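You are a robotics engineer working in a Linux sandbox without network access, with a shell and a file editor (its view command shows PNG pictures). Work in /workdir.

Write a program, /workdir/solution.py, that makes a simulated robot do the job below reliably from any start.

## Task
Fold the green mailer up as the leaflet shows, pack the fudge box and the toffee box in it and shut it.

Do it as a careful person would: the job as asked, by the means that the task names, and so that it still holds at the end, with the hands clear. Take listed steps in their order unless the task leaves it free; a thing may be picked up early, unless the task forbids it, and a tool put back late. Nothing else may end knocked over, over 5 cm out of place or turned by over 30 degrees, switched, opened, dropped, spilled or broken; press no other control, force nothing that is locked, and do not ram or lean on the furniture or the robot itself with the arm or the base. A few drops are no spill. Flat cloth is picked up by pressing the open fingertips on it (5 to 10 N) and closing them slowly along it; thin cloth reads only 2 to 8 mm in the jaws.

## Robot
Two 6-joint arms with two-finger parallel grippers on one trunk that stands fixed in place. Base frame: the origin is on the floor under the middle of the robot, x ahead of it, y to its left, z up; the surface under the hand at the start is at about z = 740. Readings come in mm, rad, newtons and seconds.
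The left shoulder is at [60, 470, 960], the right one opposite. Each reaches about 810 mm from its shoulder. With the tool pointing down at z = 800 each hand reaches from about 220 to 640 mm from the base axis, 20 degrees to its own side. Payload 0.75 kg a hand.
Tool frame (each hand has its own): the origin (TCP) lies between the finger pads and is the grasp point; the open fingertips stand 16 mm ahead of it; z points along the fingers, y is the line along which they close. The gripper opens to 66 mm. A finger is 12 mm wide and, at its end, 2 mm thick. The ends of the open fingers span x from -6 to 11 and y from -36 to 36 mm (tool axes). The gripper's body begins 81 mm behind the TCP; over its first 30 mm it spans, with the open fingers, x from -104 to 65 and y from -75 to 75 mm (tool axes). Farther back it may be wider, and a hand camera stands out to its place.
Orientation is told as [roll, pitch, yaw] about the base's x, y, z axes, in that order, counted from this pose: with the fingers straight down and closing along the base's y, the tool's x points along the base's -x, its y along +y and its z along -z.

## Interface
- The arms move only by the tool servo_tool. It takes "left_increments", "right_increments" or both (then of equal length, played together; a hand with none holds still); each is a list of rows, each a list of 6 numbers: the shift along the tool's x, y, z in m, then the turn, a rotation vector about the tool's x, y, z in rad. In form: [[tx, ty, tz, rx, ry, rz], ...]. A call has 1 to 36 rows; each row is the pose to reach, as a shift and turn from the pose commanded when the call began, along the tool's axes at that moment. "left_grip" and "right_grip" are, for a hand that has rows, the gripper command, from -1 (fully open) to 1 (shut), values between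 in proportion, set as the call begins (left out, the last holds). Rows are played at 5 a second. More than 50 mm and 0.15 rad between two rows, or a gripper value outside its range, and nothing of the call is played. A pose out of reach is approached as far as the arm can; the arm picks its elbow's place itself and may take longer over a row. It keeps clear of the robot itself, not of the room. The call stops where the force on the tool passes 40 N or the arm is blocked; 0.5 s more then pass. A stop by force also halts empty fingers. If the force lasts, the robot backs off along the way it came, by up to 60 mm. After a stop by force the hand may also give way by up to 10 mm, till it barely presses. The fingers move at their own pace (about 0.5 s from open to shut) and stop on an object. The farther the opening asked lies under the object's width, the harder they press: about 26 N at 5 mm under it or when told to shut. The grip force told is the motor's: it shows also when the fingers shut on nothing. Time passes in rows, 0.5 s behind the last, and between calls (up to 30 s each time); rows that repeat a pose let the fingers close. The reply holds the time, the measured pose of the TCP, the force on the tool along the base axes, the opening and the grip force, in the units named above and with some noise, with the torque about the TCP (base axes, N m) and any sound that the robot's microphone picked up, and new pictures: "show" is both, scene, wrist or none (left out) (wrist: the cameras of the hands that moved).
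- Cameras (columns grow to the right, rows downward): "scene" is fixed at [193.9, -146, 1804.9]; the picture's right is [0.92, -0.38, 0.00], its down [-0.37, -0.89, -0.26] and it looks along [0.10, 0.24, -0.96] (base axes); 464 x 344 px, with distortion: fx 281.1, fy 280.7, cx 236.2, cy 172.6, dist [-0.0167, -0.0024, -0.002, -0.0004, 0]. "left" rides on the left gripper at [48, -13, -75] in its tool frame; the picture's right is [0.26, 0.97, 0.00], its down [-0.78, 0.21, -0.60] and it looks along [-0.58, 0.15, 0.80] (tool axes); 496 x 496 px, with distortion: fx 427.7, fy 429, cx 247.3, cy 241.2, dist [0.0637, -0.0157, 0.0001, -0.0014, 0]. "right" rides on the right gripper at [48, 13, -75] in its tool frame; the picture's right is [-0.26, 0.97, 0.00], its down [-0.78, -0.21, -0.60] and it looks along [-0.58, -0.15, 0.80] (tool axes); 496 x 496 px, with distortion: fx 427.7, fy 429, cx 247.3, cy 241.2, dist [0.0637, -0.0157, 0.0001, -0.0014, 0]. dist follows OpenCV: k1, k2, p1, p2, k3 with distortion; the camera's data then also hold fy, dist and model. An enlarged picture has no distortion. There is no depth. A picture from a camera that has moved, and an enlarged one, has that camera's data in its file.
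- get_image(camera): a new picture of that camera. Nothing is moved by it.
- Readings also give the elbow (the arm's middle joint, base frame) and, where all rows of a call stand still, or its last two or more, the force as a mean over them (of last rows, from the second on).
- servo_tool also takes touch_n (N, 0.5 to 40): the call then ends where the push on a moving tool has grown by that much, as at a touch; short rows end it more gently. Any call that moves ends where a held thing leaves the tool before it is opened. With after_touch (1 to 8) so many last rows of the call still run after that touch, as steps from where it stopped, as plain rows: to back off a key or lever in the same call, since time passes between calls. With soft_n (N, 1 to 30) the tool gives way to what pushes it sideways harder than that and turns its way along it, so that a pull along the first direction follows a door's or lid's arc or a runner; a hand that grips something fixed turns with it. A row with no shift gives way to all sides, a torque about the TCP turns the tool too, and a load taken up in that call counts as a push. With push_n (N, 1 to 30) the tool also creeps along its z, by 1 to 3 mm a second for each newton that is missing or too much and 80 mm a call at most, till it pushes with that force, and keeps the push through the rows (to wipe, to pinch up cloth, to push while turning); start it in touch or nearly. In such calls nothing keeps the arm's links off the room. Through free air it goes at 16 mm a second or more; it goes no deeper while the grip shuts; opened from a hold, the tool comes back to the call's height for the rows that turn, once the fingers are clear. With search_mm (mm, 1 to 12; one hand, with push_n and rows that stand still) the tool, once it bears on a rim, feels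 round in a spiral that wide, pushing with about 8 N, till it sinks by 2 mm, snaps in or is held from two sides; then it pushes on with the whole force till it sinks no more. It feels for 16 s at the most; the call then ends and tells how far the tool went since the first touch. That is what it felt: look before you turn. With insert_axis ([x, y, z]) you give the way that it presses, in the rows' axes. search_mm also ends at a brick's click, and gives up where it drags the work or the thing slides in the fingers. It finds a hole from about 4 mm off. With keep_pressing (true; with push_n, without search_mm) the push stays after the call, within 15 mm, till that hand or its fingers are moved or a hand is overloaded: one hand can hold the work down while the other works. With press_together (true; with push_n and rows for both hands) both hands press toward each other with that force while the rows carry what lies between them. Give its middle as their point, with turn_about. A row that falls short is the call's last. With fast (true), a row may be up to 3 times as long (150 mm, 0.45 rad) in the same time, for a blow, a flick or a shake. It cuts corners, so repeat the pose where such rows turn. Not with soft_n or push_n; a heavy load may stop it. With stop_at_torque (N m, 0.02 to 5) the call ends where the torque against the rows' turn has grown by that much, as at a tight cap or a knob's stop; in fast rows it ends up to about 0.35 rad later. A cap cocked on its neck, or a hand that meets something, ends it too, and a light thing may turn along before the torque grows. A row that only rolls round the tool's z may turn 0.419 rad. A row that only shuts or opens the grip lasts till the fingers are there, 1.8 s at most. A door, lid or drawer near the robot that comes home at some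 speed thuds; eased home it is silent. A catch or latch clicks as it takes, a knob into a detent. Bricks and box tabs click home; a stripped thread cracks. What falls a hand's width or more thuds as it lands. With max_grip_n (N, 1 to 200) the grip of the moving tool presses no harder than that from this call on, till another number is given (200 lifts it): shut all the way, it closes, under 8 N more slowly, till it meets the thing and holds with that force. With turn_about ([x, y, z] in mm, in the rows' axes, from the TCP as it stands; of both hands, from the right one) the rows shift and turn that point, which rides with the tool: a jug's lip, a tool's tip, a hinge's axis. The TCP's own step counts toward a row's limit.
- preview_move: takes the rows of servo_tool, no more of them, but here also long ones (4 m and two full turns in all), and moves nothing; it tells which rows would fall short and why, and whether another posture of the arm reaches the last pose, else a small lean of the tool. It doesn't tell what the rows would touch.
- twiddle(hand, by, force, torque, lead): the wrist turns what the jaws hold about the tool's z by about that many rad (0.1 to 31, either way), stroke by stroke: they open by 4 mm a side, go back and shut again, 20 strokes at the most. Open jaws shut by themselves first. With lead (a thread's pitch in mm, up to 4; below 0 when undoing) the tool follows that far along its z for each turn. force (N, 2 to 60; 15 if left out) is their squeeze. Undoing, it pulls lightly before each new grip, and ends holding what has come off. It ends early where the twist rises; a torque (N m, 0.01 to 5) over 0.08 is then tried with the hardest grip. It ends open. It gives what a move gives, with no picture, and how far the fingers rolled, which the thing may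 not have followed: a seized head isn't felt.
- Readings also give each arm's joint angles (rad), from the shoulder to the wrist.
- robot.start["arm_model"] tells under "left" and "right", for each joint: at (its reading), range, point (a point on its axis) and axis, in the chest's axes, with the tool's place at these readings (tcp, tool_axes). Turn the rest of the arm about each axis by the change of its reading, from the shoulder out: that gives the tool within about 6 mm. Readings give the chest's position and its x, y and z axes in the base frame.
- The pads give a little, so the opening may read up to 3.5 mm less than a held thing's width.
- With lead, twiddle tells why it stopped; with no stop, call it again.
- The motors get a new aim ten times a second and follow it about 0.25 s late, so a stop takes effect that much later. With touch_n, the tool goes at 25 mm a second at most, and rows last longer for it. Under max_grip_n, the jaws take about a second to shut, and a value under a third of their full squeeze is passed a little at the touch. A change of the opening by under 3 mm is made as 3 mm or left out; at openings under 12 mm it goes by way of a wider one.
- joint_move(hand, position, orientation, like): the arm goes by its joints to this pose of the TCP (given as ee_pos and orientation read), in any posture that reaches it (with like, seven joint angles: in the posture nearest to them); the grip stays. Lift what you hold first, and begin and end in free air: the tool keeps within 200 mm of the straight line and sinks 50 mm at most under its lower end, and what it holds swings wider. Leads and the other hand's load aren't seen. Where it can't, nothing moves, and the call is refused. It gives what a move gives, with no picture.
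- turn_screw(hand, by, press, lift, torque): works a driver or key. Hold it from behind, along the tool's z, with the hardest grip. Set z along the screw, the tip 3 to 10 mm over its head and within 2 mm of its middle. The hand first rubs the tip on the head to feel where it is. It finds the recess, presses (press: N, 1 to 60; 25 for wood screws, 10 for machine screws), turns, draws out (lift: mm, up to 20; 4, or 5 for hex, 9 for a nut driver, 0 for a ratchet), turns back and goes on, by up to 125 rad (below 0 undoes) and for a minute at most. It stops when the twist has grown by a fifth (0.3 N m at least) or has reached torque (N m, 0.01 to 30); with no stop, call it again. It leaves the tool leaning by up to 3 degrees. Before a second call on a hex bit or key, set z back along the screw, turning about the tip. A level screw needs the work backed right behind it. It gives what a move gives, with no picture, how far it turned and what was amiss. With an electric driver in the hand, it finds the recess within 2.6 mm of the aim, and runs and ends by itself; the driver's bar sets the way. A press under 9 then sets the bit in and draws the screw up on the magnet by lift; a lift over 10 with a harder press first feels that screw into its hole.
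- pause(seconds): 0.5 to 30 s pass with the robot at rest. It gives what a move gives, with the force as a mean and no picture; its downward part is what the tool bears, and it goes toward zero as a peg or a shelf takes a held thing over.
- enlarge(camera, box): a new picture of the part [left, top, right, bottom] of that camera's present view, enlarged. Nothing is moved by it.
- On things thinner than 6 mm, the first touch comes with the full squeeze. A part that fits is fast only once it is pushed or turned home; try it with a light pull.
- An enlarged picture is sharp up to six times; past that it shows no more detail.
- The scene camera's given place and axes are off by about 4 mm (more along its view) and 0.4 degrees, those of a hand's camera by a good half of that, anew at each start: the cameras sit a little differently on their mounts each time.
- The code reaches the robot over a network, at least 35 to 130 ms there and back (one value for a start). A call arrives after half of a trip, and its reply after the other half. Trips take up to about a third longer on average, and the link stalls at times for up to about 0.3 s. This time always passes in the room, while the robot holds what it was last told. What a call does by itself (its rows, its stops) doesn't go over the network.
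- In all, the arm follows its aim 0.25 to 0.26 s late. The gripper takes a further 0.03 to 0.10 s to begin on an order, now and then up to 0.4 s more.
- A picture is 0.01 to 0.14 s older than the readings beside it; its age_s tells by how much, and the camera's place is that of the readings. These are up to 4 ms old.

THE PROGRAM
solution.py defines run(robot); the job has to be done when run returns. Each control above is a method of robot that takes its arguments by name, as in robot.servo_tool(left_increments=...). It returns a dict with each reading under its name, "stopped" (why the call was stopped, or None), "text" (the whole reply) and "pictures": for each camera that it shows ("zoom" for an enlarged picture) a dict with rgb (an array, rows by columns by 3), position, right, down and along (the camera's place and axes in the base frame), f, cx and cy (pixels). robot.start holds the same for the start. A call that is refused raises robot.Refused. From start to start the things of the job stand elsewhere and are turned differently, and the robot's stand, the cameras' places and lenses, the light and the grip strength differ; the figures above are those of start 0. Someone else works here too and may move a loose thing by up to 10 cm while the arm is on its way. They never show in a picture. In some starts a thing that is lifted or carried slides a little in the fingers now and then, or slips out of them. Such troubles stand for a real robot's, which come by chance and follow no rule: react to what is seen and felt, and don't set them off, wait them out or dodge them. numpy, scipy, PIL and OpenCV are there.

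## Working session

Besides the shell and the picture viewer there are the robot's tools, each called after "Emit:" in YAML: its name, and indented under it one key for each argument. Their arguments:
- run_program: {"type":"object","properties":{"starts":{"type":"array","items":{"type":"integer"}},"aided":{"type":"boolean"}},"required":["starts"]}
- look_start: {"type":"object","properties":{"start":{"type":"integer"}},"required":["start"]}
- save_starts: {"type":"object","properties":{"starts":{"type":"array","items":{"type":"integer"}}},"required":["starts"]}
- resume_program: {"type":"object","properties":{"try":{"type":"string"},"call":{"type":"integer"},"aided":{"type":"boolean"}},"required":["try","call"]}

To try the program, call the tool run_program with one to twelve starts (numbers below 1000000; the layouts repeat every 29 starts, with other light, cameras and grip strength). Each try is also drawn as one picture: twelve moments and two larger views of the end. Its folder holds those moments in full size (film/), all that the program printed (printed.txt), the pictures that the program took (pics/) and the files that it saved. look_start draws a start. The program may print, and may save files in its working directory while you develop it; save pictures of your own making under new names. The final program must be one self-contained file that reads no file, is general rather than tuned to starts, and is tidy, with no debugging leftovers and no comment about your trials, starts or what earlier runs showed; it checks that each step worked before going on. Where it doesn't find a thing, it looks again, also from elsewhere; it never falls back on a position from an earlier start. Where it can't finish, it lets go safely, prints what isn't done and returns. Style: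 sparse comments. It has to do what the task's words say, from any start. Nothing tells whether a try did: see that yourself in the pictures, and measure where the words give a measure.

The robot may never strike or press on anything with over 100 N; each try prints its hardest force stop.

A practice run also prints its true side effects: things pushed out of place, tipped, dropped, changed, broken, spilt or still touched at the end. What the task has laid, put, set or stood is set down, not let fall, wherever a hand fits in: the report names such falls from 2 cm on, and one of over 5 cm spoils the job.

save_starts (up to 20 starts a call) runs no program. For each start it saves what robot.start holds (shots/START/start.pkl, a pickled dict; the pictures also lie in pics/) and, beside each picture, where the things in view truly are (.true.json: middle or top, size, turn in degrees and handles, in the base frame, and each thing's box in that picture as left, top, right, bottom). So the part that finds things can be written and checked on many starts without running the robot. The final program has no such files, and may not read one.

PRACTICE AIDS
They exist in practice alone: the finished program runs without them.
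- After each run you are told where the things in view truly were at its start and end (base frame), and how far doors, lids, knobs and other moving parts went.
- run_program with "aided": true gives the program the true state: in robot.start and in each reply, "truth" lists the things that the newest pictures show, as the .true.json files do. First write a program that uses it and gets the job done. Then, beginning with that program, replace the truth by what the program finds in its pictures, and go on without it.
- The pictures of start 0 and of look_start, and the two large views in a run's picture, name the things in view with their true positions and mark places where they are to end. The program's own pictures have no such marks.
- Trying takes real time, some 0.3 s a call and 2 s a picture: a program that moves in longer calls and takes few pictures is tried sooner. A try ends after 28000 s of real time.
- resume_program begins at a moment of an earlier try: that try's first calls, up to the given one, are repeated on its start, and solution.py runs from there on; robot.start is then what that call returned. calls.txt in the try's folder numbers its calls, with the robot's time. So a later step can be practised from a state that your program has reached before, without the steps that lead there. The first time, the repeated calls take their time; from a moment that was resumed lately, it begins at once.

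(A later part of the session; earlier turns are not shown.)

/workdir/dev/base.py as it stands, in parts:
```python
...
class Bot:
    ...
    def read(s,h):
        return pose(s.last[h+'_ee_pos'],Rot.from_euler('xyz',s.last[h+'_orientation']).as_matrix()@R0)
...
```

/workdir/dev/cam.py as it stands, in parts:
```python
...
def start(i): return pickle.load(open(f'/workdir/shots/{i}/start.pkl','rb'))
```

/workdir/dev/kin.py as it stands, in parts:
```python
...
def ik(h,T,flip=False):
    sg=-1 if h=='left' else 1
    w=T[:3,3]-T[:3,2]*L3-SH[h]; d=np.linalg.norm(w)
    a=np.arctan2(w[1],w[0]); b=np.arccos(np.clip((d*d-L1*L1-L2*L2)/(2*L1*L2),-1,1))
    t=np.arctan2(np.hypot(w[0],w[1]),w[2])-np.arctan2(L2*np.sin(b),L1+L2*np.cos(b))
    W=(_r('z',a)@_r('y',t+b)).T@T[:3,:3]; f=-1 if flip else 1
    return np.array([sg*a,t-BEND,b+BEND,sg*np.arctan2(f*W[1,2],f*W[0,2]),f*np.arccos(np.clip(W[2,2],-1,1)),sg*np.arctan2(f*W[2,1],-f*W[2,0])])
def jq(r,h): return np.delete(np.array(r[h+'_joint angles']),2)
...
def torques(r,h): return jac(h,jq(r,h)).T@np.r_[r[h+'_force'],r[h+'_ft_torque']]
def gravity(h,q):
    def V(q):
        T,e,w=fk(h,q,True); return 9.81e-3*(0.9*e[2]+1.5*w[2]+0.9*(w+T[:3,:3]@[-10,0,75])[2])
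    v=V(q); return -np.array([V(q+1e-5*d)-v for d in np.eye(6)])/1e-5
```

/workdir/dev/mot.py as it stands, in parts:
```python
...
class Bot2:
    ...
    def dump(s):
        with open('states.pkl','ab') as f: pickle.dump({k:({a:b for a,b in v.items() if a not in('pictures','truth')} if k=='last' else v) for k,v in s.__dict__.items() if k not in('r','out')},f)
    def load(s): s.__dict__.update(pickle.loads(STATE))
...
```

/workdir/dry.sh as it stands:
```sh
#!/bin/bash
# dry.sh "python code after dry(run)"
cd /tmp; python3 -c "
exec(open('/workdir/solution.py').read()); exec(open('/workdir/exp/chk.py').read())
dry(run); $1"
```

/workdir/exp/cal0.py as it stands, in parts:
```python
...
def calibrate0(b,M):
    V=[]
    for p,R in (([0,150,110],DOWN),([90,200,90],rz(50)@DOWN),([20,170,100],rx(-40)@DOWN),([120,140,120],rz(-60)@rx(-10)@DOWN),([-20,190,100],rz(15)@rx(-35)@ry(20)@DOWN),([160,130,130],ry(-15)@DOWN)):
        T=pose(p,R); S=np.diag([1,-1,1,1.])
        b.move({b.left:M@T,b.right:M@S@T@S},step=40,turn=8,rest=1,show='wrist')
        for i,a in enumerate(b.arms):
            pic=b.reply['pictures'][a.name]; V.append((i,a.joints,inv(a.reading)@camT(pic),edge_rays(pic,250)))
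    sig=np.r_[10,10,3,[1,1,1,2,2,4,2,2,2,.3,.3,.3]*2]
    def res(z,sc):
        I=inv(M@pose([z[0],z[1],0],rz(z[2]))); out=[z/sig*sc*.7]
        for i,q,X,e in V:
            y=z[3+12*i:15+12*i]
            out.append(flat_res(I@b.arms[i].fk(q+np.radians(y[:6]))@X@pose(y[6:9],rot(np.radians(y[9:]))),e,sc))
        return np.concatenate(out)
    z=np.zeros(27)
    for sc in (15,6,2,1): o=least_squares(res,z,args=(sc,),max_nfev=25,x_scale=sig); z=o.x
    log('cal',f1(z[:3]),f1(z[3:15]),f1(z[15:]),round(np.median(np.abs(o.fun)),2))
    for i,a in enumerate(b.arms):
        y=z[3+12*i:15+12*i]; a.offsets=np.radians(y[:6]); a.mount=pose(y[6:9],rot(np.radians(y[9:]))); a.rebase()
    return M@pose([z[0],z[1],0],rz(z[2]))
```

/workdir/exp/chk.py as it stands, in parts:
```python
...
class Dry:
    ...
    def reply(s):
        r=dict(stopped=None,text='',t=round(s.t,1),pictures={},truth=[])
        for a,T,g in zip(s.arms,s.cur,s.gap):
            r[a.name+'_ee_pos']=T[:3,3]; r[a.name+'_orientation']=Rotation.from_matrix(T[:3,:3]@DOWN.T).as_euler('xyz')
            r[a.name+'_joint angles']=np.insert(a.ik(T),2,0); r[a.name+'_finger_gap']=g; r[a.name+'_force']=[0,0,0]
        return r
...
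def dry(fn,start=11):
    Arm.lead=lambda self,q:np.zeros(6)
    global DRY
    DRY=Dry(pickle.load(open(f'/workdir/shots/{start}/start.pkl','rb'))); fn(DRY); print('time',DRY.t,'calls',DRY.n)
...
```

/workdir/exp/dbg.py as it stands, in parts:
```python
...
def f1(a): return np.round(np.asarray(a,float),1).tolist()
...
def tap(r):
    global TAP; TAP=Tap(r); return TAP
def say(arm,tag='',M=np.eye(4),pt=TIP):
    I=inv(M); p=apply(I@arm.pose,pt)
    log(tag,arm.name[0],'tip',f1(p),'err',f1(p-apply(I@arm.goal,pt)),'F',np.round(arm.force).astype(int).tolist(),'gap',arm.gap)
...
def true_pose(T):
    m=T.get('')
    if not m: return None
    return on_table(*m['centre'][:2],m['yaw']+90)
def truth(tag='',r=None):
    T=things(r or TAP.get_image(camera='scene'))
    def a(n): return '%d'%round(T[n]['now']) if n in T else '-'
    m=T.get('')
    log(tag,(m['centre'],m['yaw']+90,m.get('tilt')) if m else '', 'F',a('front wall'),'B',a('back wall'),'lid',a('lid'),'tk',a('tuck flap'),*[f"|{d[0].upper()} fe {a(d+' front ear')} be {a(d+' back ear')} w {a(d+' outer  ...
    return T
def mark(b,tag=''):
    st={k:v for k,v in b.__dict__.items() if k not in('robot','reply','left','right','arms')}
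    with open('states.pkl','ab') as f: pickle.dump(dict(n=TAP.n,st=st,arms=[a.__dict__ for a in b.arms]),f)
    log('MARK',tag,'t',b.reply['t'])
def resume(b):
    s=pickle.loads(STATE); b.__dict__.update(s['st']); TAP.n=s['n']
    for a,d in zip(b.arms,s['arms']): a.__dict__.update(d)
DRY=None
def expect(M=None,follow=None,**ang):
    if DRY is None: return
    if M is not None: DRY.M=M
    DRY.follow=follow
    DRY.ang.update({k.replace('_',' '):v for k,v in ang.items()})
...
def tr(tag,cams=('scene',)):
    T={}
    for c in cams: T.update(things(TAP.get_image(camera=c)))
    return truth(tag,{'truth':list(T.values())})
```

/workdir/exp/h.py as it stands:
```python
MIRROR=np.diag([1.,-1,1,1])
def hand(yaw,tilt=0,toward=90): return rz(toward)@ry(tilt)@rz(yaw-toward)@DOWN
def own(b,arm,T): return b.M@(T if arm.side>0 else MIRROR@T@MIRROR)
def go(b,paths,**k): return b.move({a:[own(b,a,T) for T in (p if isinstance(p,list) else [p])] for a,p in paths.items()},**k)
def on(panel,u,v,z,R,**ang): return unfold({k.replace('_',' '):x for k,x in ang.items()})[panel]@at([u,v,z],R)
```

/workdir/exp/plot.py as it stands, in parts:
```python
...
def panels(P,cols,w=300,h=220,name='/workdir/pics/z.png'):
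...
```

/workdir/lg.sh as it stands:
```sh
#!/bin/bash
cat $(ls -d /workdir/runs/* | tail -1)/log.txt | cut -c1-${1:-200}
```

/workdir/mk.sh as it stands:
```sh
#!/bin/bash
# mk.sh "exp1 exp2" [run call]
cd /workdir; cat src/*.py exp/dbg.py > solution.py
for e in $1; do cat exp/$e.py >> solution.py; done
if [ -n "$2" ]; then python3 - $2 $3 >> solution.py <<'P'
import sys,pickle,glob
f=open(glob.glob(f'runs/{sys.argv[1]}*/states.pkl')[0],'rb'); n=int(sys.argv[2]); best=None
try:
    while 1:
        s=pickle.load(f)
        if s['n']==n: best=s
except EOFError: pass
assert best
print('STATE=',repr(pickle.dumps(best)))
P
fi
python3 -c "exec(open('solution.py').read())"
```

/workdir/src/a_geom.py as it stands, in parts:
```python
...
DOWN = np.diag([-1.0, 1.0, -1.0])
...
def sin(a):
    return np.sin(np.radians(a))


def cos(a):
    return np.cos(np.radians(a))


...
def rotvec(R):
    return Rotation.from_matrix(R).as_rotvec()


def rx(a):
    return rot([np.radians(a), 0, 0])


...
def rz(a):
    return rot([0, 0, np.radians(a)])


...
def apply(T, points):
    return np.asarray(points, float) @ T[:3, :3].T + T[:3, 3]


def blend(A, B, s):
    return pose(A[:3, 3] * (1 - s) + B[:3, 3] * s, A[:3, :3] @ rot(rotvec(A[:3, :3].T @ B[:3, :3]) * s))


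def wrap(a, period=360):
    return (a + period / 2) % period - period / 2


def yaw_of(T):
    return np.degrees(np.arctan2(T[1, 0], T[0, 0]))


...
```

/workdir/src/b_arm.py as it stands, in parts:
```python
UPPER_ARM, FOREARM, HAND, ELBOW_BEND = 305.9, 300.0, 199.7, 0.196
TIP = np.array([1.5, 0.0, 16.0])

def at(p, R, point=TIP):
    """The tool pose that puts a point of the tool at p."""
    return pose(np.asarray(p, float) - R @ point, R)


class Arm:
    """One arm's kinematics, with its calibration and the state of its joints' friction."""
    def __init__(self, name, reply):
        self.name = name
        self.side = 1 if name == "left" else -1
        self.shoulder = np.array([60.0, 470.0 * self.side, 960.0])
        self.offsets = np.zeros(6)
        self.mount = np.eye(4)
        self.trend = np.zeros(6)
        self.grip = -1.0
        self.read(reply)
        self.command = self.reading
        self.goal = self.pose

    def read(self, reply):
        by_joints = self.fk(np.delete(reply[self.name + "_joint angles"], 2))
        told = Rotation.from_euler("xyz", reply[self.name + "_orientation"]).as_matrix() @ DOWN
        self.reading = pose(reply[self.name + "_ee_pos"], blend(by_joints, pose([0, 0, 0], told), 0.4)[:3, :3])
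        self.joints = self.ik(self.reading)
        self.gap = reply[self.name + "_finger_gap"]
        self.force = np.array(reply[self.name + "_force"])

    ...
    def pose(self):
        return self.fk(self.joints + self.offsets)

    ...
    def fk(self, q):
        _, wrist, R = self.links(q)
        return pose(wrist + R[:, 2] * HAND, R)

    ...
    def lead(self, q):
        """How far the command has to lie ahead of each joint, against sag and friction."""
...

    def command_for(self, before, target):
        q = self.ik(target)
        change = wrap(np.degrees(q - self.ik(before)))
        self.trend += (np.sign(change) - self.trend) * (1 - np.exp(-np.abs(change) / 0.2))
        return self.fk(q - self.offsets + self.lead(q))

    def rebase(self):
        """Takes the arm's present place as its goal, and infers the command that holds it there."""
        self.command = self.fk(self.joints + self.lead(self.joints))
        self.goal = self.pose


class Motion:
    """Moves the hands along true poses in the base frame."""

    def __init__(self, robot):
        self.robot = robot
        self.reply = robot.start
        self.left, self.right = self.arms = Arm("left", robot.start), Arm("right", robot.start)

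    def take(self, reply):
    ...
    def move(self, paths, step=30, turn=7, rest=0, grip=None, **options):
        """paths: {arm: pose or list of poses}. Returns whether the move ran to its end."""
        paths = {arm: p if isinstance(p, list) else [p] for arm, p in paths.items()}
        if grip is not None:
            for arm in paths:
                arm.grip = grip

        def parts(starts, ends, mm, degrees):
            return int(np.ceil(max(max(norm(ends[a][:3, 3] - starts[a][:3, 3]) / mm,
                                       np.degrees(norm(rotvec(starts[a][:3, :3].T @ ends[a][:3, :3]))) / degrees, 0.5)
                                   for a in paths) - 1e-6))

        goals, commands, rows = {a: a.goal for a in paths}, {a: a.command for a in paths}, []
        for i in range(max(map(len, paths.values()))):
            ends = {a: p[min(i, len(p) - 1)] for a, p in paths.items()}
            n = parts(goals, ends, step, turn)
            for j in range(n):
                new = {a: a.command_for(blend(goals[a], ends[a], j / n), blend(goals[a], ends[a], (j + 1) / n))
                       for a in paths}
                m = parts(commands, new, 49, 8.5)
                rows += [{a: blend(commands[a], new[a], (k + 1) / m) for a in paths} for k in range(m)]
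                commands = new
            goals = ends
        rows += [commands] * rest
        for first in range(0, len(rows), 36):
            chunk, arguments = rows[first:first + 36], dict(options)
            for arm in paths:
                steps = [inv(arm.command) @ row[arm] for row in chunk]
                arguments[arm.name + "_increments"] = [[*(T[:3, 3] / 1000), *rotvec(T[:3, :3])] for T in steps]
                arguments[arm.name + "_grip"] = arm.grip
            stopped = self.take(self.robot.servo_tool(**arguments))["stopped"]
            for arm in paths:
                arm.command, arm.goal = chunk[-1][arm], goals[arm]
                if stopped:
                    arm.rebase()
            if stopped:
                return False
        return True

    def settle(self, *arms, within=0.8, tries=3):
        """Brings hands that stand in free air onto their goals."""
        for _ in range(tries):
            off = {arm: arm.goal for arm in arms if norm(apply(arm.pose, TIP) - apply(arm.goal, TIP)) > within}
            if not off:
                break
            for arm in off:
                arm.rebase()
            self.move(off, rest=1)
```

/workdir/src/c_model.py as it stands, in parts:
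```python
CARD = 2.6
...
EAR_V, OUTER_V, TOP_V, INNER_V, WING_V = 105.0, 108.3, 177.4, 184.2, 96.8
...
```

```bash
cd /workdir; ./lg.sh 125
```

```text
#14  l tip [212.8, 165.4, 13.1] err [0.8, -0.4, -0.2] F [3, -2, -4] gap 0.0
#14  r tip [-9.2, -31.6, 13.5] err [0.8, -1.6, -1.5] F [0, 1, -4] gap 0.0
#15  l tip [215.4, 164.1, 2.4] err [3.4, -1.7, 4.1] F [2, -2, 4] gap 0.0
#15  r tip [-6.7, -27.6, 6.7] err [3.3, 2.4, 11.7] F [-8, -17, 24] gap 0.0
#16 in l tip [217.4, 160.2, 1.5] err [5.4, 8.4, 3.2] F [-11, 13, 4] gap 0.0
#17 arc l tip [214.2, 145.4, 40.6] err [2.2, -0.8, 3.3] F [13, -8, -4] gap 0.0
#19 arc ([292.0, 31.0, 741.0], -6.0, 0) F 0 B 0 lid 0 tk 0 |L fe - be 0 w 0,-,- wg 1 |R fe 0 be 0 w 0,0,0 wg -
#20 arc l tip [214.5, 125.8, 70.0] err [2.5, -0.5, 2.6] F [13, -6, -4] gap 0.0
#22 arc ([292.0, 31.0, 741.0], -6.0, 0) F 0 B 0 lid 0 tk 0 |L fe - be 0 w 0,-,- wg 1 |R fe 0 be 0 w 0,0,0 wg -
#25 free ([292.0, 31.0, 741.0], -6.0, 0) F 0 B 0 lid 0 tk - |L fe 0 be 0 w 0,-,- wg 1 |R fe 0 be 0 w 0,0,0 wg -
#25 MARK wing t 43.0
#30  l tip [214.2, 121.5, 23.5] err [2.5, 0.2, 2.4] F [-9, 4, 5] gap 40.1
#32 astride ([292.0, 32.0, 741.0], -6.0, 0) F 0 B 0 lid 0 tk 0 |L fe - be 0 w 0,-,- wg 1 |R fe 0 be 0 w 0,0,0 wg -
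#33  l tip [215.5, 120.7, 22.9] err [3.8, -0.7, 1.9] F [-5, 2, 3] gap 0.0
#35 gripped ([292.0, 32.0, 741.0], -6.0, 0) F 0 B 0 lid 0 tk 0 |L fe - be 0 w 0,-,- wg 1 |R fe 0 be 0 w 0,0,0 wg -
#36  l tip [211.0, 121.6, 43.0] err [3.5, -2.1, 3.3] F [10, -4, -8] gap 0.0
#37 b=10 ([292.0, 32.0, 741.0], -6.0, 0) F 0 B 0 lid 0 tk 0 |L fe - be 0 w 0,-,- wg 1 |R fe 0 be 0 w 0,0,0 wg -
#38  l tip [202.0, 124.2, 61.8] err [1.9, -1.2, 2.3] F [5, -2, -1] gap 0.0
#39 b=20 ([292.0, 32.0, 741.0], -6.0, 0) F 0 B 0 lid 0 tk 0 |L fe - be 0 w 0,-,- wg 1 |R fe 0 be 0 w 0,0,0 wg -
#40  l tip [179.9, 125.0, 97.2] err [1.9, -1.8, 2.4] F [-8, 2, 5] gap 0.0
#41 b=40 ([292.0, 32.0, 741.0], -6.0, 0) F 0 B 0 lid 0 tk - |L fe 0 be 0 w 0,-,- wg 1 |R fe 0 be 0 w 0,0,0 wg -
#42  l tip [140.0, 125.9, 130.2] err [0.8, -0.9, 2.9] F [9, -1, -7] gap 0.0
#43 b=60 ([292.0, 32.0, 741.0], -6.0, 0) F 0 B 0 lid - tk - |L fe 0 be 0 w 0,0,- wg 1 |R fe 0 be 0 w 0,0,0 wg -
#43 MARK b60 t 56.3
```

```bash
cd /workdir; cat > /tmp/a.py <<'E'
exec(open('dev/base.py').read()); exec(open('dev/kin.py').read())
import sys; sys.path.append('/workdir/exp'); from plot import panels
np.set_printoptions(precision=2,suppress=True,linewidth=200)
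P=[[] for j in range(6)]; P2=[[] for j in range(6)]
for run in ('013_start11','013_start16'):
  log=pickle.load(open(f'runs/{run}/log.pkl','rb'))
  for h in ('left','right'):
    E=[];Tq=[];G=[];D=[]
    for k,(r,c) in enumerate(log):
        q=jq(r,h); E.append(np.degrees(ik(h,c[h])-q)); Tq.append(torques(r,h)); G.append(gravity(h,q)); D.append(np.degrees(q-jq(log[k-1][0],h)))
    E,Tq,G,D=map(np.array,(E,Tq,G,D))
    for j in range(6): P[j].append((E[:,j],Tq[:,j])); P2[j].append((np.clip(D[:,j],-3.8,3.8),E[:,j]))
    print(run,h,[np.round(np.linalg.lstsq(np.c_[E[:,j],np.ones(len(E))],Tq[:,j],rcond=None)[0],2).tolist() for j in range(6)])
panels([(f'j{j} tau vs lead',P[j],(-2,2),[(-3,3),(-6,6),(-3,3),(-1,1),(-1,1),(-.5,.5)][j]) for j in range(6)]+[(f'j{j} lead vs step',P2[j],(-4,4),(-2,2) if j==1 else (-1,1)) for j in range(6)],3,400,250)
E
python3 /tmp/a.py
```

```text
013_start11 left [[-0.45, -0.06], [-0.23, 0.17], [-3.85, 0.19], [0.12, 0.0], [2.03, -0.14], [-0.01, -0.01]]
013_start11 right [[-0.76, -0.01], [-0.21, 0.3], [-4.41, -0.42], [-0.1, -0.06], [1.62, -0.04], [-0.01, 0.0]]
013_start16 left [[-1.21, 0.05], [-0.25, 0.18], [-3.21, 0.29], [0.05, 0.04], [1.14, -0.02], [0.01, -0.01]]
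013_start16 right [[-0.92, -0.04], [-0.31, 0.2], [-3.58, 0.25], [-0.02, -0.01], [1.49, 0.1], [-0.01, 0.0]]
```

View /workdir/pics/z.png

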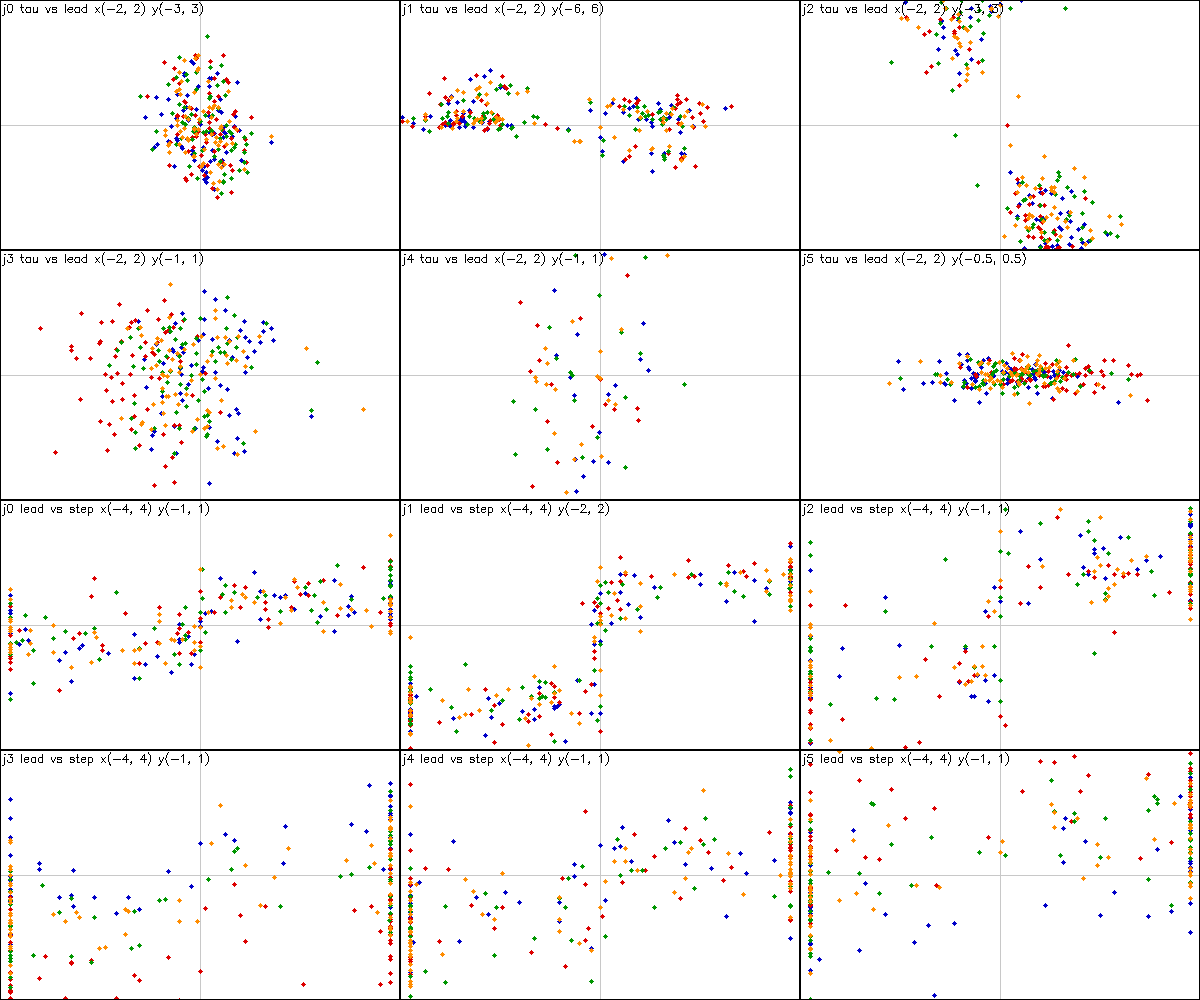

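```bash
cd /workdir; cat > /tmp/a.py <<'E'
import pickle,sys
exec(open('src/a_geom.py').read()); exec(open('src/b_arm.py').read())
sys.path.append('/workdir/exp'); from plot import panels
np.set_printoptions(precision=2,suppress=True,linewidth=200)
s=pickle.load(open('shots/3/start.pkl','rb')); A=[Arm(h,s) for h in ('left','right')]
P=[]
for run in ('015_start3','015_start16'):
    D=np.array(pickle.load(open(f'/workdir/runs/{run}/D.pkl','rb')))
    E=np.array([[np.degrees(rotvec(A[a].fk(d[a,1])[:3,:3].T@A[a].fk(d[a,0])[:3,:3])) for a in range(2)] for d in D])
    n=np.arange(len(D))
    P.append(('rot z',[(n,E[:,a,2]) for a in range(2)],(0,140),(-1.5,1.5)))
    for j in (0,4): P.append((f'j{j}',[(n,np.degrees(D[:,a,0,j]-D[:,a,1,j])) for a in range(2)],(0,140),(-1,1)))
    for j in range(6):
        c=np.degrees(D[:46,:,0,j]); m=np.degrees(D[:46,:,1,j]); dc=np.diff(c,axis=0).ravel(); dm=np.diff(m,axis=0).ravel()
        z=np.abs(dc)<1e-6; print(run,j,'motion when cmd unchanged: rms',dm[z].std().round(2),z.sum())
panels(P,3,450,260)
E
python3 /tmp/a.py
```

```text
015_start3 0 motion when cmd unchanged: rms 0.1 14
015_start3 1 motion when cmd unchanged: rms 0.04 14
015_start3 2 motion when cmd unchanged: rms 0.11 13
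015_start3 3 motion when cmd unchanged: rms 0.3 11
015_start3 4 motion when cmd unchanged: rms 0.25 15
015_start3 5 motion when cmd unchanged: rms 0.64 5
015_start16 0 motion when cmd unchanged: rms 0.09 11
015_start16 1 motion when cmd unchanged: rms 0.07 13
015_start16 2 motion when cmd unchanged: rms 0.06 12
015_start16 3 motion when cmd unchanged: rms 0.27 18
015_start16 4 motion when cmd unchanged: rms 0.34 11
015_start16 5 motion when cmd unchanged: rms 0.32 17
```

View /workdir/pics/z.png

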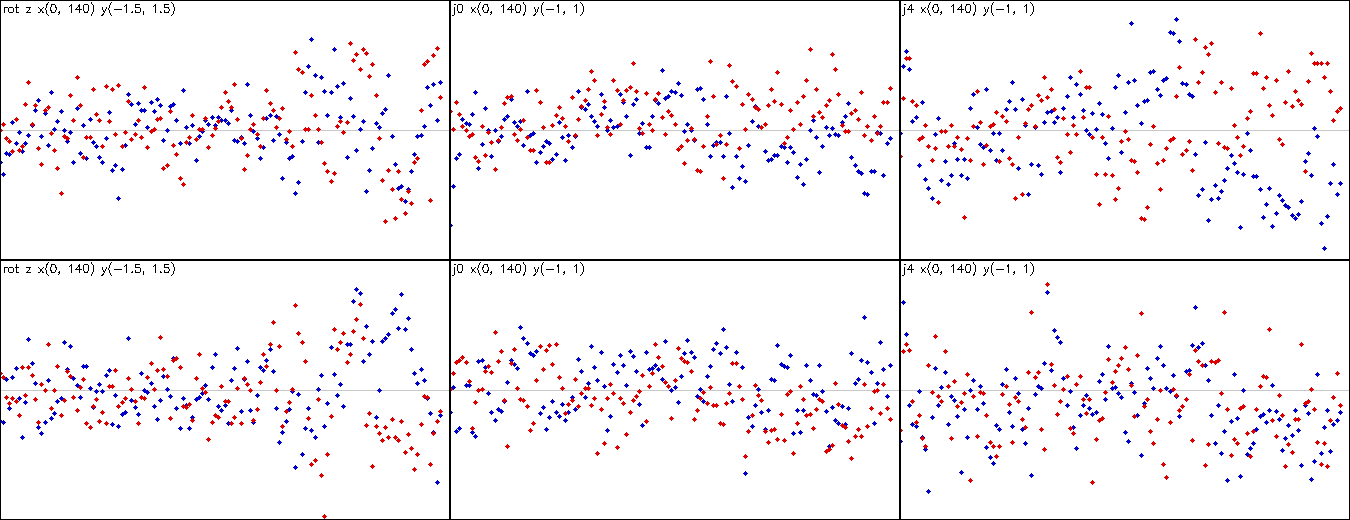

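```bash
cd /workdir; python3 - <<'E'
s=open('src/b_arm.py').read()
i=s.index("    def command_for("); j=s.index("class Motion")
s=s[:i]+'''    def command_for(self, target):
        q = self.ik(target) - self.offsets
        change = wrap(np.degrees(q - self.expected))
        self.trend = np.where(np.abs(change) > 0.05, np.sign(change), self.trend)
        self.expected = np.where(np.abs(change) > 0.05, q, self.expected)
        return self.fk(q + self.lead(q))


'''+s[j:]
s=s.replace('''        self.joints = self.ik(self.reading)
''','''        self.joints = self.ik(self.reading)
''')
s=s.replace('''        goals, commands, rows =''','''        for arm in paths:
            arm.expected = arm.joints
        goals, commands, rows =''')
s=s.replace('''                new = {a: a.command_for(blend(goals[a], ends[a], j / n), blend(goals[a], ends[a], (j + 1) / n))
                       for a in paths}
''','''                new = {a: a.command_for(blend(goals[a], ends[a], (j + 1) / n)) for a in paths}
''')
s=s.replace('''                arm.command, arm.goal = chunk[-1][arm], goals[arm]
                if stopped:
                    arm.rebase()
''','''                arm.command, arm.goal = (arm.reading, arm.pose) if stopped else (chunk[-1][arm], goals[arm])
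''')
s=s.replace('''            for arm in off:
                arm.rebase()
''','')
open('src/b_arm.py','w').write(s)
s=open('exp/cal0.py').read().replace('a.rebase()','a.goal=a.pose'); open('exp/cal0.py','w').write(s)
E
cat > exp/x6.py <<'E'
def run(robot):
    b=Motion(tap(robot)); L,R=b.arms; rng=np.random.default_rng(0)
    M=true_pose(truth('start',robot.start))
    M=b.M=calibrate0(b,M); log('M',f1(M[:3,3]),f1(yaw_of(M)))
    go(b,{a:at([50,140,50],hand(0,10)) for a in b.arms},grip=1)
    mark(b,'cal'); D=[]; F=[]
    def rec(X,tag): X.append([(tag,a.ik(a.command),a.joints,a.ik(a.goal)-a.offsets,a.trend.copy(),np.r_[a.force,b.reply[a.name+'_ft_torque']],apply(a.pose,TIP)-apply(a.goal,TIP)) for a in b.arms])
    for i in range(24):
        p=[rng.uniform(20,200),rng.uniform(130,250),rng.uniform(25,80)]; Rm=hand(rng.uniform(-60,20),rng.uniform(0,30))
        go(b,{a:at(p,Rm) for a in b.arms},rest=1); rec(F,0)
        for k in (1,2): b.move({a:a.goal for a in b.arms},rest=1); rec(F,k)
        go(b,{a:at(np.array(p)-[0,0,12],Rm) for a in b.arms},step=6,rest=1); rec(F,3)
    for p,Rm in (([130,230],hand(0)),([170,200],hand(-60,25))):
        go(b,{a:[at([*p,40],Rm),at([*p,12],Rm)] for a in b.arms})
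        for d in ([0,0,-2],[0,0,-5],[0,0,-8],[0,0,-11],[3,0,-11],[6,0,-11],[0,0,-11],[-6,0,-11],[0,3,-11],[0,6,-11],[0,-3,-11],[0,-6,-11]):
            go(b,{a:at(np.r_[p,0]+d,Rm) for a in b.arms},step=4,rest=3); rec(D,d)
        go(b,{a:at([*p,40],Rm) for a in b.arms})
    pickle.dump((F,D),open('D.pkl','wb'))
E
./mk.sh "flat0 cal0 h x6"
```

```text
(no output)
```

Emit:
run_program:
  starts: [16]
  aided: true

```text
start 16: the program ran to its end; ended at 181 s after 131 calls; force stops 6, the hardest at 41 N; side effects: none; picture: runs/019_start16/film.png
truly, at the start (base frame, mm): green mailer middle [292.0, -4.0, 741.0], turned -86.0 degrees; fudge box middle [381.0, 320.0, 751.0], turned -11.0 degrees; green mailer inside top [296.0, -3.0, 743.0], turned -86.0 degrees; toffee box middle [325.0, -384.0, 750.0], turned -127.0 degrees; green mailer left outer wall middle [283.0, 139.0, 741.0], turned to 0.0 degrees (shut 90.0, open 0.0); green mailer left back ear middle [383.0, 137.0, 741.0], turned to 0.0 degrees (shut 90.0, open 0.0); green mailer left wall top middle [280.0, 177.0, 741.0], turned to 0.0 degrees (shut 90.0, open 0.0); green mailer left inner wall middle [278.0, 214.0, 741.0], turned to 0.0 degrees (shut 90.0, open 0.0); green mailer left front ear middle [184.0, 125.0, 741.0], turned to -0.0 degrees (shut 90.0, open 0.0); green mailer back wall middle [392.0, 3.0, 741.0], turned to -0.0 degrees (shut 90.0, open 0.0); green mailer left lid wing middle [485.0, 131.0, 741.0], turned to 0.0 degrees (shut 90.0, open 0.0); green mailer right wall top middle [303.0, -184.0, 741.0], turned to 0.0 degrees (shut 90.0, open 0.0); green mailer right outer wall middle [300.0, -146.0, 741.0], turned to 0.0 degrees (shut 90.0, open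 0.0); green mailer right inner wall middle [305.0, -221.0, 741.0], turned to 0.0 degrees (shut 90.0, open 0.0); green mailer right back ear middle [399.0, -132.0, 741.0], turned to 0.0 degrees (shut 90.0, open 0.0); green mailer right front ear middle [200.0, -145.0, 741.0], turned to -0.0 degrees (shut 90.0, open 0.0)
truly, at the end (base frame, mm): green mailer middle [292.0, -4.0, 741.0], turned -86.0 degrees; fudge box middle [381.0, 320.0, 751.0], turned -11.0 degrees; green mailer inside top [296.0, -3.0, 743.0], turned -86.0 degrees; green mailer left lid wing middle [485.0, 131.0, 741.0], turned to 0.0 degrees (shut 90.0, open 0.0); green mailer right lid wing middle [500.0, -114.0, 741.0], turned to 0.0 degrees (shut 90.0, open 0.0); green mailer left back ear middle [383.0, 137.0, 741.0], turned to 0.0 degrees (shut 90.0, open 0.0); green mailer right back ear middle [399.0, -132.0, 741.0], turned to 0.0 degrees (shut 90.0, open 0.0); green mailer left inner wall middle [278.0, 214.0, 741.0], turned to 0.0 degrees (shut 90.0, open 0.0); green mailer right inner wall middle [305.0, -221.0, 741.0], turned to 0.0 degrees (shut 90.0, open 0.0); green mailer left wall top middle [280.0, 177.0, 741.0], turned to 0.0 degrees (shut 90.0, open 0.0); green mailer right wall top middle [303.0, -184.0, 741.0], turned to 0.0 degrees (shut 90.0, open 0.0); green mailer left outer wall middle [283.0, 139.0, 741.0], turned to 0.0 degrees (shut 90.0, open 0.0); green mailer right outer wall middle [300.0, -146.0, 741.0], turned to 0.0 degrees (shut 90.0, open 0.0); green mailer lid middle [492.0, 9.0, 741.0], turned to 0.0 degrees (shut 90.0, open 0.0); green mailer back wall middle [392.0, 3.0, 741.0], turned to -0.0 degrees (shut 90.0, open 0.0); green mailer tuck flap middle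 [587.0, 14.0, 741.0], turned to -0.0 degrees (shut 90.0, open 0.0)
truly, parts that move: green mailer left outer wall turns from 90 (shut) to 0 (open) degrees: 0 at the start, 0 to 0 on the way, 0 at the end; green mailer left back ear turns from 90 (shut) to 0 (open) degrees: 0 at the start, 0 to 0 on the way, 0 at the end; green mailer left wall top turns from 90 (shut) to 0 (open) degrees: 0 at the start, 0 to 0 on the way, 0 at the end; green mailer left inner wall turns from 90 (shut) to 0 (open) degrees: 0 at the start, 0 to 0 on the way, 0 at the end; green mailer left front ear turns from 90 (shut) to 0 (open) degrees: -0 at the start, -0 to -0 on the way, -0 at the end; green mailer back wall turns from 90 (shut) to 0 (open) degrees: -0 at the start, -0 to -0 on the way, -0 at the end; green mailer left lid wing turns from 90 (shut) to 0 (open) degrees: 0 at the start, 0 to 0 on the way, 0 at the end; green mailer right wall top turns from 90 (shut) to 0 (open) degrees: 0 at the start, 0 to 0 on the way, 0 at the end
```

```bash
cd /workdir; ./lg.sh; cat > /tmp/a.py <<'E'
import pickle,sys,glob
exec(open('src/a_geom.py').read()); exec(open('src/b_arm.py').read())
sys.path.append('/workdir/exp'); from plot import panels
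np.set_printoptions(precision=2,suppress=True,linewidth=200)
s=pickle.load(open('shots/3/start.pkl','rb')); A=[Arm(h,s) for h in ('left','right')]
F,D=pickle.load(open(sorted(glob.glob('runs/*/D.pkl'))[-1],'rb'))
def jac(a,q):
    T=a.fk(q); J=np.zeros((6,6))
    for j in range(6):
        U=a.fk(q+1e-5*np.eye(6)[j]); J[:,j]=np.r_[(U[:3,3]-T[:3,3])/1000,rotvec(U[:3,:3]@T[:3,:3].T)]/1e-5
    return J
for k in range(4):
    for i in range(2):
        E=np.array([f[i][6] for f in F if f[i][0]==k]); print(k,i,'mean',E.mean(0),'sd',E.std(0))
for i in range(2):
    E=np.degrees([f[i][2]-f[i][3] for f in F]); Tn=np.array([f[i][4] for f in F])
    print('err+',np.array([E[Tn[:,j]>0,j].mean() for j in range(6)]),'err-',np.array([E[Tn[:,j]<0,j].mean() for j in range(6)]),'sd',E.std(0))
P=[]
for j in range(6):
    P.append((f'j{j}',[([np.degrees(d[i][1][j]-d[i][2][j]) for d in D[k:k+12]],[(jac(A[i],d[i][2]).T@d[i][5])[j] for d in D[k:k+12]]) for i in range(2) for k in (0,12)],(-2.5,2.5),[(-6,6),(-15,15),(-10,10),(-3,3),(-3,3),(-.5,.5)][j]))
panels(P,3,400,250)
for d in D[:12]: print(d[0][0],d[0][6],d[0][5][:3],d[1][6],d[1][5][:3])
E
python3 /tmp/a.py
```

```text
#0 start ([292.0, -4.0, 741.0], 4.0, 0) F - B 0 lid - tk - |L fe 0 be 0 w 0,0,0 wg 0 |R fe 0 be 0 w 0,0,0 wg -
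#6 cal [0.2, 0.2, -0.2] [0.2, -0.0, 0.2, -0.8, -0.4, 1.0, -0.0, -0.6, 0.5, 0.1, -0.0, 0.0] [0.4, -0.0, 0.0, 0.4, -0.8, 2.6, -0.0, -0.8, -0.2, 0.2, -0.3, 0.2] 0.37
#6 M [292.2, -3.8, 740.0] 3.8
#7 MARK cal t 19.7
#109 >> stopped in row 4 (right hand): the force on the tool passed its limit at 40 N (the readings are from after the stop); the commanded pose is now the measured one
#110 >> stopped in row 6 (left hand): the force on the tool passed its limit at 40 N (the readings are from after the stop); the commanded pose is now the measured one
#123 >> stopped in row 3 (left hand): the force on the tool passed its limit at 40 N (the readings are from after the stop); the commanded pose is now the measured one
#124 >> stopped in row 5 (left hand): the force on the tool passed its limit at 41 N (the readings are from after the stop); the commanded pose is now the measured one
#129 >> stopped in row 5 (left hand): the force on the tool passed its limit at 40 N (the readings are from after the stop); the commanded pose is now the measured one
#130 >> stopped in row 6 (left hand): the force on the tool passed its limit at 40 N (the readings are from after the stop); the commanded pose is now the measured one
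0 0 mean [ 0.09 -0.9   0.18] sd [1.21 1.31 1.29]
0 1 mean [-0.29  0.35 -0.39] sd [1.05 1.04 1.26]
1 0 mean [ 0.11 -0.67  0.09] sd [1.16 0.86 0.96]
1 1 mean [-0.07  0.06 -0.08] sd [1.15 1.09 1.  ]
2 0 mean [ 0.04 -0.84  0.15] sd [1.01 0.67 1.2 ]
2 1 mean [0.08 0.37 0.29] sd [1.04 0.84 1.02]
3 0 mean [-0.39 -0.95 -0.32] sd [0.79 0.74 0.82]
3 1 mean [-1.14  0.4  -0.95] sd [1.14 0.73 1.05]
err+ [-0.03  0.08 -0.04  0.61  0.   -0.24] err- [-0.04  0.03 -0.05  0.31  0.   -0.36] sd [0.11 0.17 0.25 0.31 0.22 0.35]
err+ [-0.01  0.11  0.03  0.3   0.16 -0.12] err- [-0.05  0.01 -0.1   0.15  0.04 -0.24] sd [0.12 0.17 0.25 0.19 0.23 0.27]
[0, 0, -2] [ 0.1  -1.79  1.48] [-6.3  5.8  4.7] [-1.69  1.38  1.4 ] [-3.9 -2.3 12.6]
[0, 0, -5] [ 0.39 -1.88  4.28] [-13.6   8.   10.8] [-1.48  1.37  4.19] [-6.5 -2.5 16.7]
[0, 0, -8] [ 0.66 -1.82  7.18] [-5.6  4.3 21.8] [-1.25  1.38  7.1 ] [-7.9 -3.1 23.2]
[0, 0, -11] [ 0.82 -1.68 10.18] [-13.9   9.4  28. ] [-1.11  1.2   9.8 ] [-6.3 -3.7 27.9]
[3, 0, -11] [0. 0. 0.] [-2.8  0.5  3.1] [0. 0. 0.] [-0.6 -0.6  3.1]
[6, 0, -11] [0. 0. 0.] [ 5.  -2.5  6. ] [0. 0. 0.] [-0.8  0.3  1.6]
[0, 0, -11] [ 1.91 -2.93 10.18] [-4.  -0.3 25.7] [ 0.54  2.5  10.22] [-5.  -0.4 25.2]
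[-6, 0, -11] [ 7.26 -2.42 10.7 ] [ 8.1 -3.3  4.4] [ 5.8   2.98 10.54] [6.6 3.  2. ]
[0, 3, -11] [ 1.96 -5.79 10.38] [-11.4   5.   19.5] [-0.13  5.45 10.41] [-17.1  -5.9  19.5]
[0, 6, -11] [ 2.24 -8.82 10.28] [-2.3 -4.9 22.8] [-0.24  8.42 10.43] [-6.5  2.8 21.7]
[0, -3, -11] [ 1.67  0.2  10.18] [-14.4  11.5  23.3] [ 0.44 -0.17 10.3 ] [-16.4 -11.7  20.6]
[0, -6, -11] [ 1.65  3.31 10.08] [-19.2  17.3  28.1] [ 0.97 -3.13 10.19] [-21.8 -15.6  25.9]
```

View /workdir/pics/z.png

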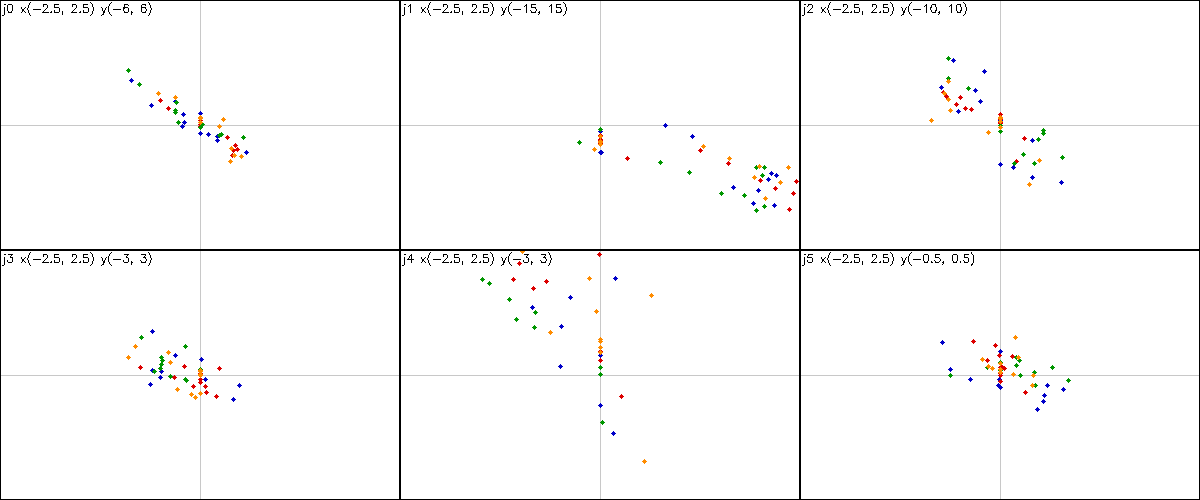

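```bash
cd /workdir
python3 - <<'E'
s=open('src/b_arm.py').read()
s=s.replace('''TIP = np''','''STIFFNESS = np.array([137.0, 270.0, 270.0, 100.0, 120.0, 50.0])
TIP = np''')
s=s.replace('''        self.grip = -1.0
''','''        self.grip = -1.0
        self.load = np.zeros(3)
''')
s=s.replace('''        return self.fk(q + self.lead(q))
''','''        return self.fk(q + self.lead(q) + self.torques(q) / STIFFNESS)

    def torques(self, q):
        """What the joints have to give for the fingertips to exert the load (N m)."""
        if not self.load.any():
            return np.zeros(6)
        tip = apply(self.fk(q), TIP)
        return np.array([(apply(self.fk(q + d), TIP) - tip) @ self.load for d in 1e-3 * np.eye(6)])
''')
s=s.replace('''    def settle(''','''    def press(self, arms, newtons):
        """Fingertips that rest on something press straight down on it."""
        for arm in arms:
            arm.load = np.array([0.0, 0.0, -newtons])
            arm.trend = np.tanh(arm.torques(arm.joints) / 1.5)
        self.move({arm: arm.pose for arm in arms}, rest=1)

    def settle(''')
s=s.replace("within=0.8, tries=3","within=2.0, tries=2")
open('src/b_arm.py','w').write(s)
E
sed -i "s/for a,d in zip(b.arms,s\['arms'\]): a.__dict__.update(d)/for a,d in zip(b.arms,s['arms']): a.__dict__.update(d)\n    if DRY: DRY.cur=[a.command for a in b.arms]; DRY.M=b.M/" exp/dbg.py
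cat >> exp/h.py <<'E'
def hold(b,arm,u,v,R,n=14,z=CARD):
    go(b,{arm:[at([u,v,z+20],R),at([u,v,z+6],R)]},grip=1); go(b,{arm:at([u,v,z-1.5],R)},step=4,rest=1); say(arm,'landed',b.M); b.press([arm],n); say(arm,'holds',b.M)
def unhold(b,arm,up=25):
    arm.load=np.zeros(3); b.move({arm:[arm.pose,pose([0,0,up])@arm.pose]},step=10)
E
cat > exp/x5.py <<'E'
def run(robot):
    b=Motion(tap(robot)); L,R=b.arms; resume(b)
    def Q(a,r,t=0,dz=0): return at([212,WING_V+r*cos(a),1.3+r*sin(a)+dz],hand(0,t))
    go(b,{L:Q(0,65,0,40)})
    hold(b,R,190,70,hand(-30,20,110))
    go(b,{L:Q(0,65,0,8)}); b.settle(L); say(L,'',b.M)
    go(b,{L:Q(0,65,0,-3.5)},step=4,rest=1); say(L,'',b.M)
    go(b,{L:Q(0,56,0,-2.5)},step=4); say(L,'in',b.M); tr('in',('scene','left'))
    go(b,{L:[Q(a,56+a/15,a/2,a/6) for a in range(5,35,5)]},step=4); say(L,'arc',b.M); tr('arc',('scene','left'))
    go(b,{L:[Q(a,56+a/15,a/2,a/6) for a in range(35,70,5)]},step=4); say(L,'arc',b.M); tr('arc',('scene','left'))
    go(b,{L:[Q(55,75,35,10),Q(30,95,45,5)]},step=10); tr('free',('scene','left'))
    mark(b,'wing')
    unhold(b,R); hold(b,R,-10,30,hand(-90,15,90))
    def W(bb,e,r=30,phi=0): return on('left wing',212,WING_V+r,1.3,rz(-phi)@rx(-90)@DOWN,back=bb,left_wing=e)
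    expect(left_wing=25)
    go(b,{L:W(1,35,70)},grip=-0.2); b.settle(L)
    go(b,{L:W(1,35)}); say(L,'',b.M); tr('astride',('scene','left'))
    go(b,{L:W(1,35)},grip=1,rest=4); say(L,'',b.M); tr('gripped',('scene','left'))
    for bb in (10,20,40,60):
        e=np.interp(bb,[0,40],[35,0]); expect(back=bb,left_wing=e)
        go(b,{L:W(bb,e)},step=12); say(L,'',b.M); tr(f'b={bb}')
    mark(b,'b60')
E
./mk.sh "h x5" 019 7; ./dry.sh
```

```text
3 r.finger~table:-2 r.finger~lid:0
4 r.finger~table:-24 r.finger~lid:0 r.finger~Rwing:0
6 l.finger~table:-2 l.finger~Lwing:1
7 l.finger~table:-1 l.finger~Lwing:0
10 l.finger~table:2 l.finger~Lwing:0
19 r.finger~table:-24 r.finger~lid:0 r.finger~Rwing:0
20 r.finger~table:3 r.finger~back:2 r.finger~lid:0
21 r.finger~table:-1 r.finger~base:0
22 r.finger~table:-16 r.finger~base:0
27 l.finger~Lwing:1
30 l.rail~table:11 l.finger~Lwing:0
32 l.rail~table:11 l.finger~Lwing:0
34 l.finger~Lwing:0
36 l.finger~Lwing:0
time 31.299999999999994 calls 37
```

Emit:
resume_program:
  try: "019_start16"
  call: 7
  aided: true

```text
start 16: the program ran to its end; ended at 55 s after 39 calls; force stops 0; side effects: xmas box is still touched; picture: runs/020_start16/film.png
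truly, at the start (base frame, mm): green mailer middle [292.0, -4.0, 741.0], turned -86.0 degrees; fudge box middle [381.0, 320.0, 751.0], turned -11.0 degrees; green mailer inside top [296.0, -3.0, 743.0], turned -86.0 degrees; toffee box middle [325.0, -384.0, 750.0], turned -127.0 degrees; green mailer left outer wall middle [283.0, 139.0, 741.0], turned to 0.0 degrees (shut 90.0, open 0.0); green mailer left back ear middle [383.0, 137.0, 741.0], turned to 0.0 degrees (shut 90.0, open 0.0); green mailer left wall top middle [280.0, 177.0, 741.0], turned to 0.0 degrees (shut 90.0, open 0.0); green mailer left inner wall middle [278.0, 214.0, 741.0], turned to 0.0 degrees (shut 90.0, open 0.0); green mailer left front ear middle [184.0, 125.0, 741.0], turned to -0.0 degrees (shut 90.0, open 0.0); green mailer back wall middle [392.0, 3.0, 741.0], turned to -0.0 degrees (shut 90.0, open 0.0); green mailer left lid wing middle [485.0, 131.0, 741.0], turned to 0.0 degrees (shut 90.0, open 0.0); green mailer right wall top middle [303.0, -184.0, 741.0], turned to 0.0 degrees (shut 90.0, open 0.0); green mailer right outer wall middle [300.0, -146.0, 741.0], turned to 0.0 degrees (shut 90.0, open 0.0); green mailer right inner wall middle [305.0, -221.0, 741.0], turned to 0.0 degrees (shut 90.0, open 0.0); green mailer right back ear middle [399.0, -132.0, 741.0], turned to 0.0 degrees (shut 90.0, open 0.0); green mailer right front ear middle [200.0, -145.0, 741.0], turned to -0.0 degrees (shut 90.0, open 0.0)
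truly, at the end (base frame, mm): green mailer middle [291.0, -3.0, 741.0], turned -87.0 degrees; fudge box middle [381.0, 320.0, 751.0], turned -11.0 degrees; green mailer inside top [295.0, -3.0, 743.0], turned -87.0 degrees; toffee box middle [325.0, -384.0, 750.0], turned -127.0 degrees; green mailer front wall middle [191.0, -8.0, 742.0], turned to 0.0 degrees (shut 90.0, open 0.0); green mailer right outer wall middle [299.0, -146.0, 742.0], turned to 0.0 degrees (shut 90.0, open 0.0); green mailer back wall middle [393.0, 2.0, 742.0], turned to 0.0 degrees (shut 90.0, open 0.0); green mailer left back ear middle [384.0, 137.0, 742.0], turned to 0.0 degrees (shut 90.0, open 0.0); green mailer right front ear middle [199.0, -143.0, 742.0], turned to 0.0 degrees (shut 90.0, open 0.0); green mailer left lid wing middle [486.0, 130.0, 742.0], turned to -0.0 degrees (shut 90.0, open 0.0); green mailer right wall top middle [301.0, -184.0, 742.0], turned to -0.0 degrees (shut 90.0, open 0.0); green mailer right back ear middle [398.0, -133.0, 742.0], turned to 0.0 degrees (shut 90.0, open 0.0); green mailer left outer wall middle [284.0, 140.0, 742.0], turned to 0.0 degrees (shut 90.0, open 0.0); green mailer right inner wall middle [303.0, -221.0, 742.0], turned to -0.0 degrees (shut 90.0, open 0.0); green mailer left wall top middle [282.0, 177.0, 742.0], turned to -0.0 degrees (shut 90.0, open 0.0); green mailer left front ear middle [185.0, 126.0, 742.0], turned to 0.0 degrees (shut 90.0, open 0.0)
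truly, parts that move: green mailer left outer wall turns from 90 (shut) to 0 (open) degrees: 0 at the start, 0 to 0 on the way, 0 at the end; green mailer left back ear turns from 90 (shut) to 0 (open) degrees: 0 at the start, 0 to 0 on the way, 0 at the end; green mailer left wall top turns from 90 (shut) to 0 (open) degrees: 0 at the start, 0 to 0 on the way, -0 at the end; green mailer left inner wall turns from 90 (shut) to 0 (open) degrees: 0 at the start, 0 to 0 on the way, -0 at the end; green mailer left front ear turns from 90 (shut) to 0 (open) degrees: -0 at the start, -0 to -0 on the way, 0 at the end; green mailer back wall turns from 90 (shut) to 0 (open) degrees: -0 at the start, -0 to -0 on the way, 0 at the end; green mailer left lid wing turns from 90 (shut) to 0 (open) degrees: 0 at the start, 0 to 0.1 on the way, -0 at the end; green mailer right wall top turns from 90 (shut) to 0 (open) degrees: 0 at the start, 0 to 0 on the way, -0 at the end
```

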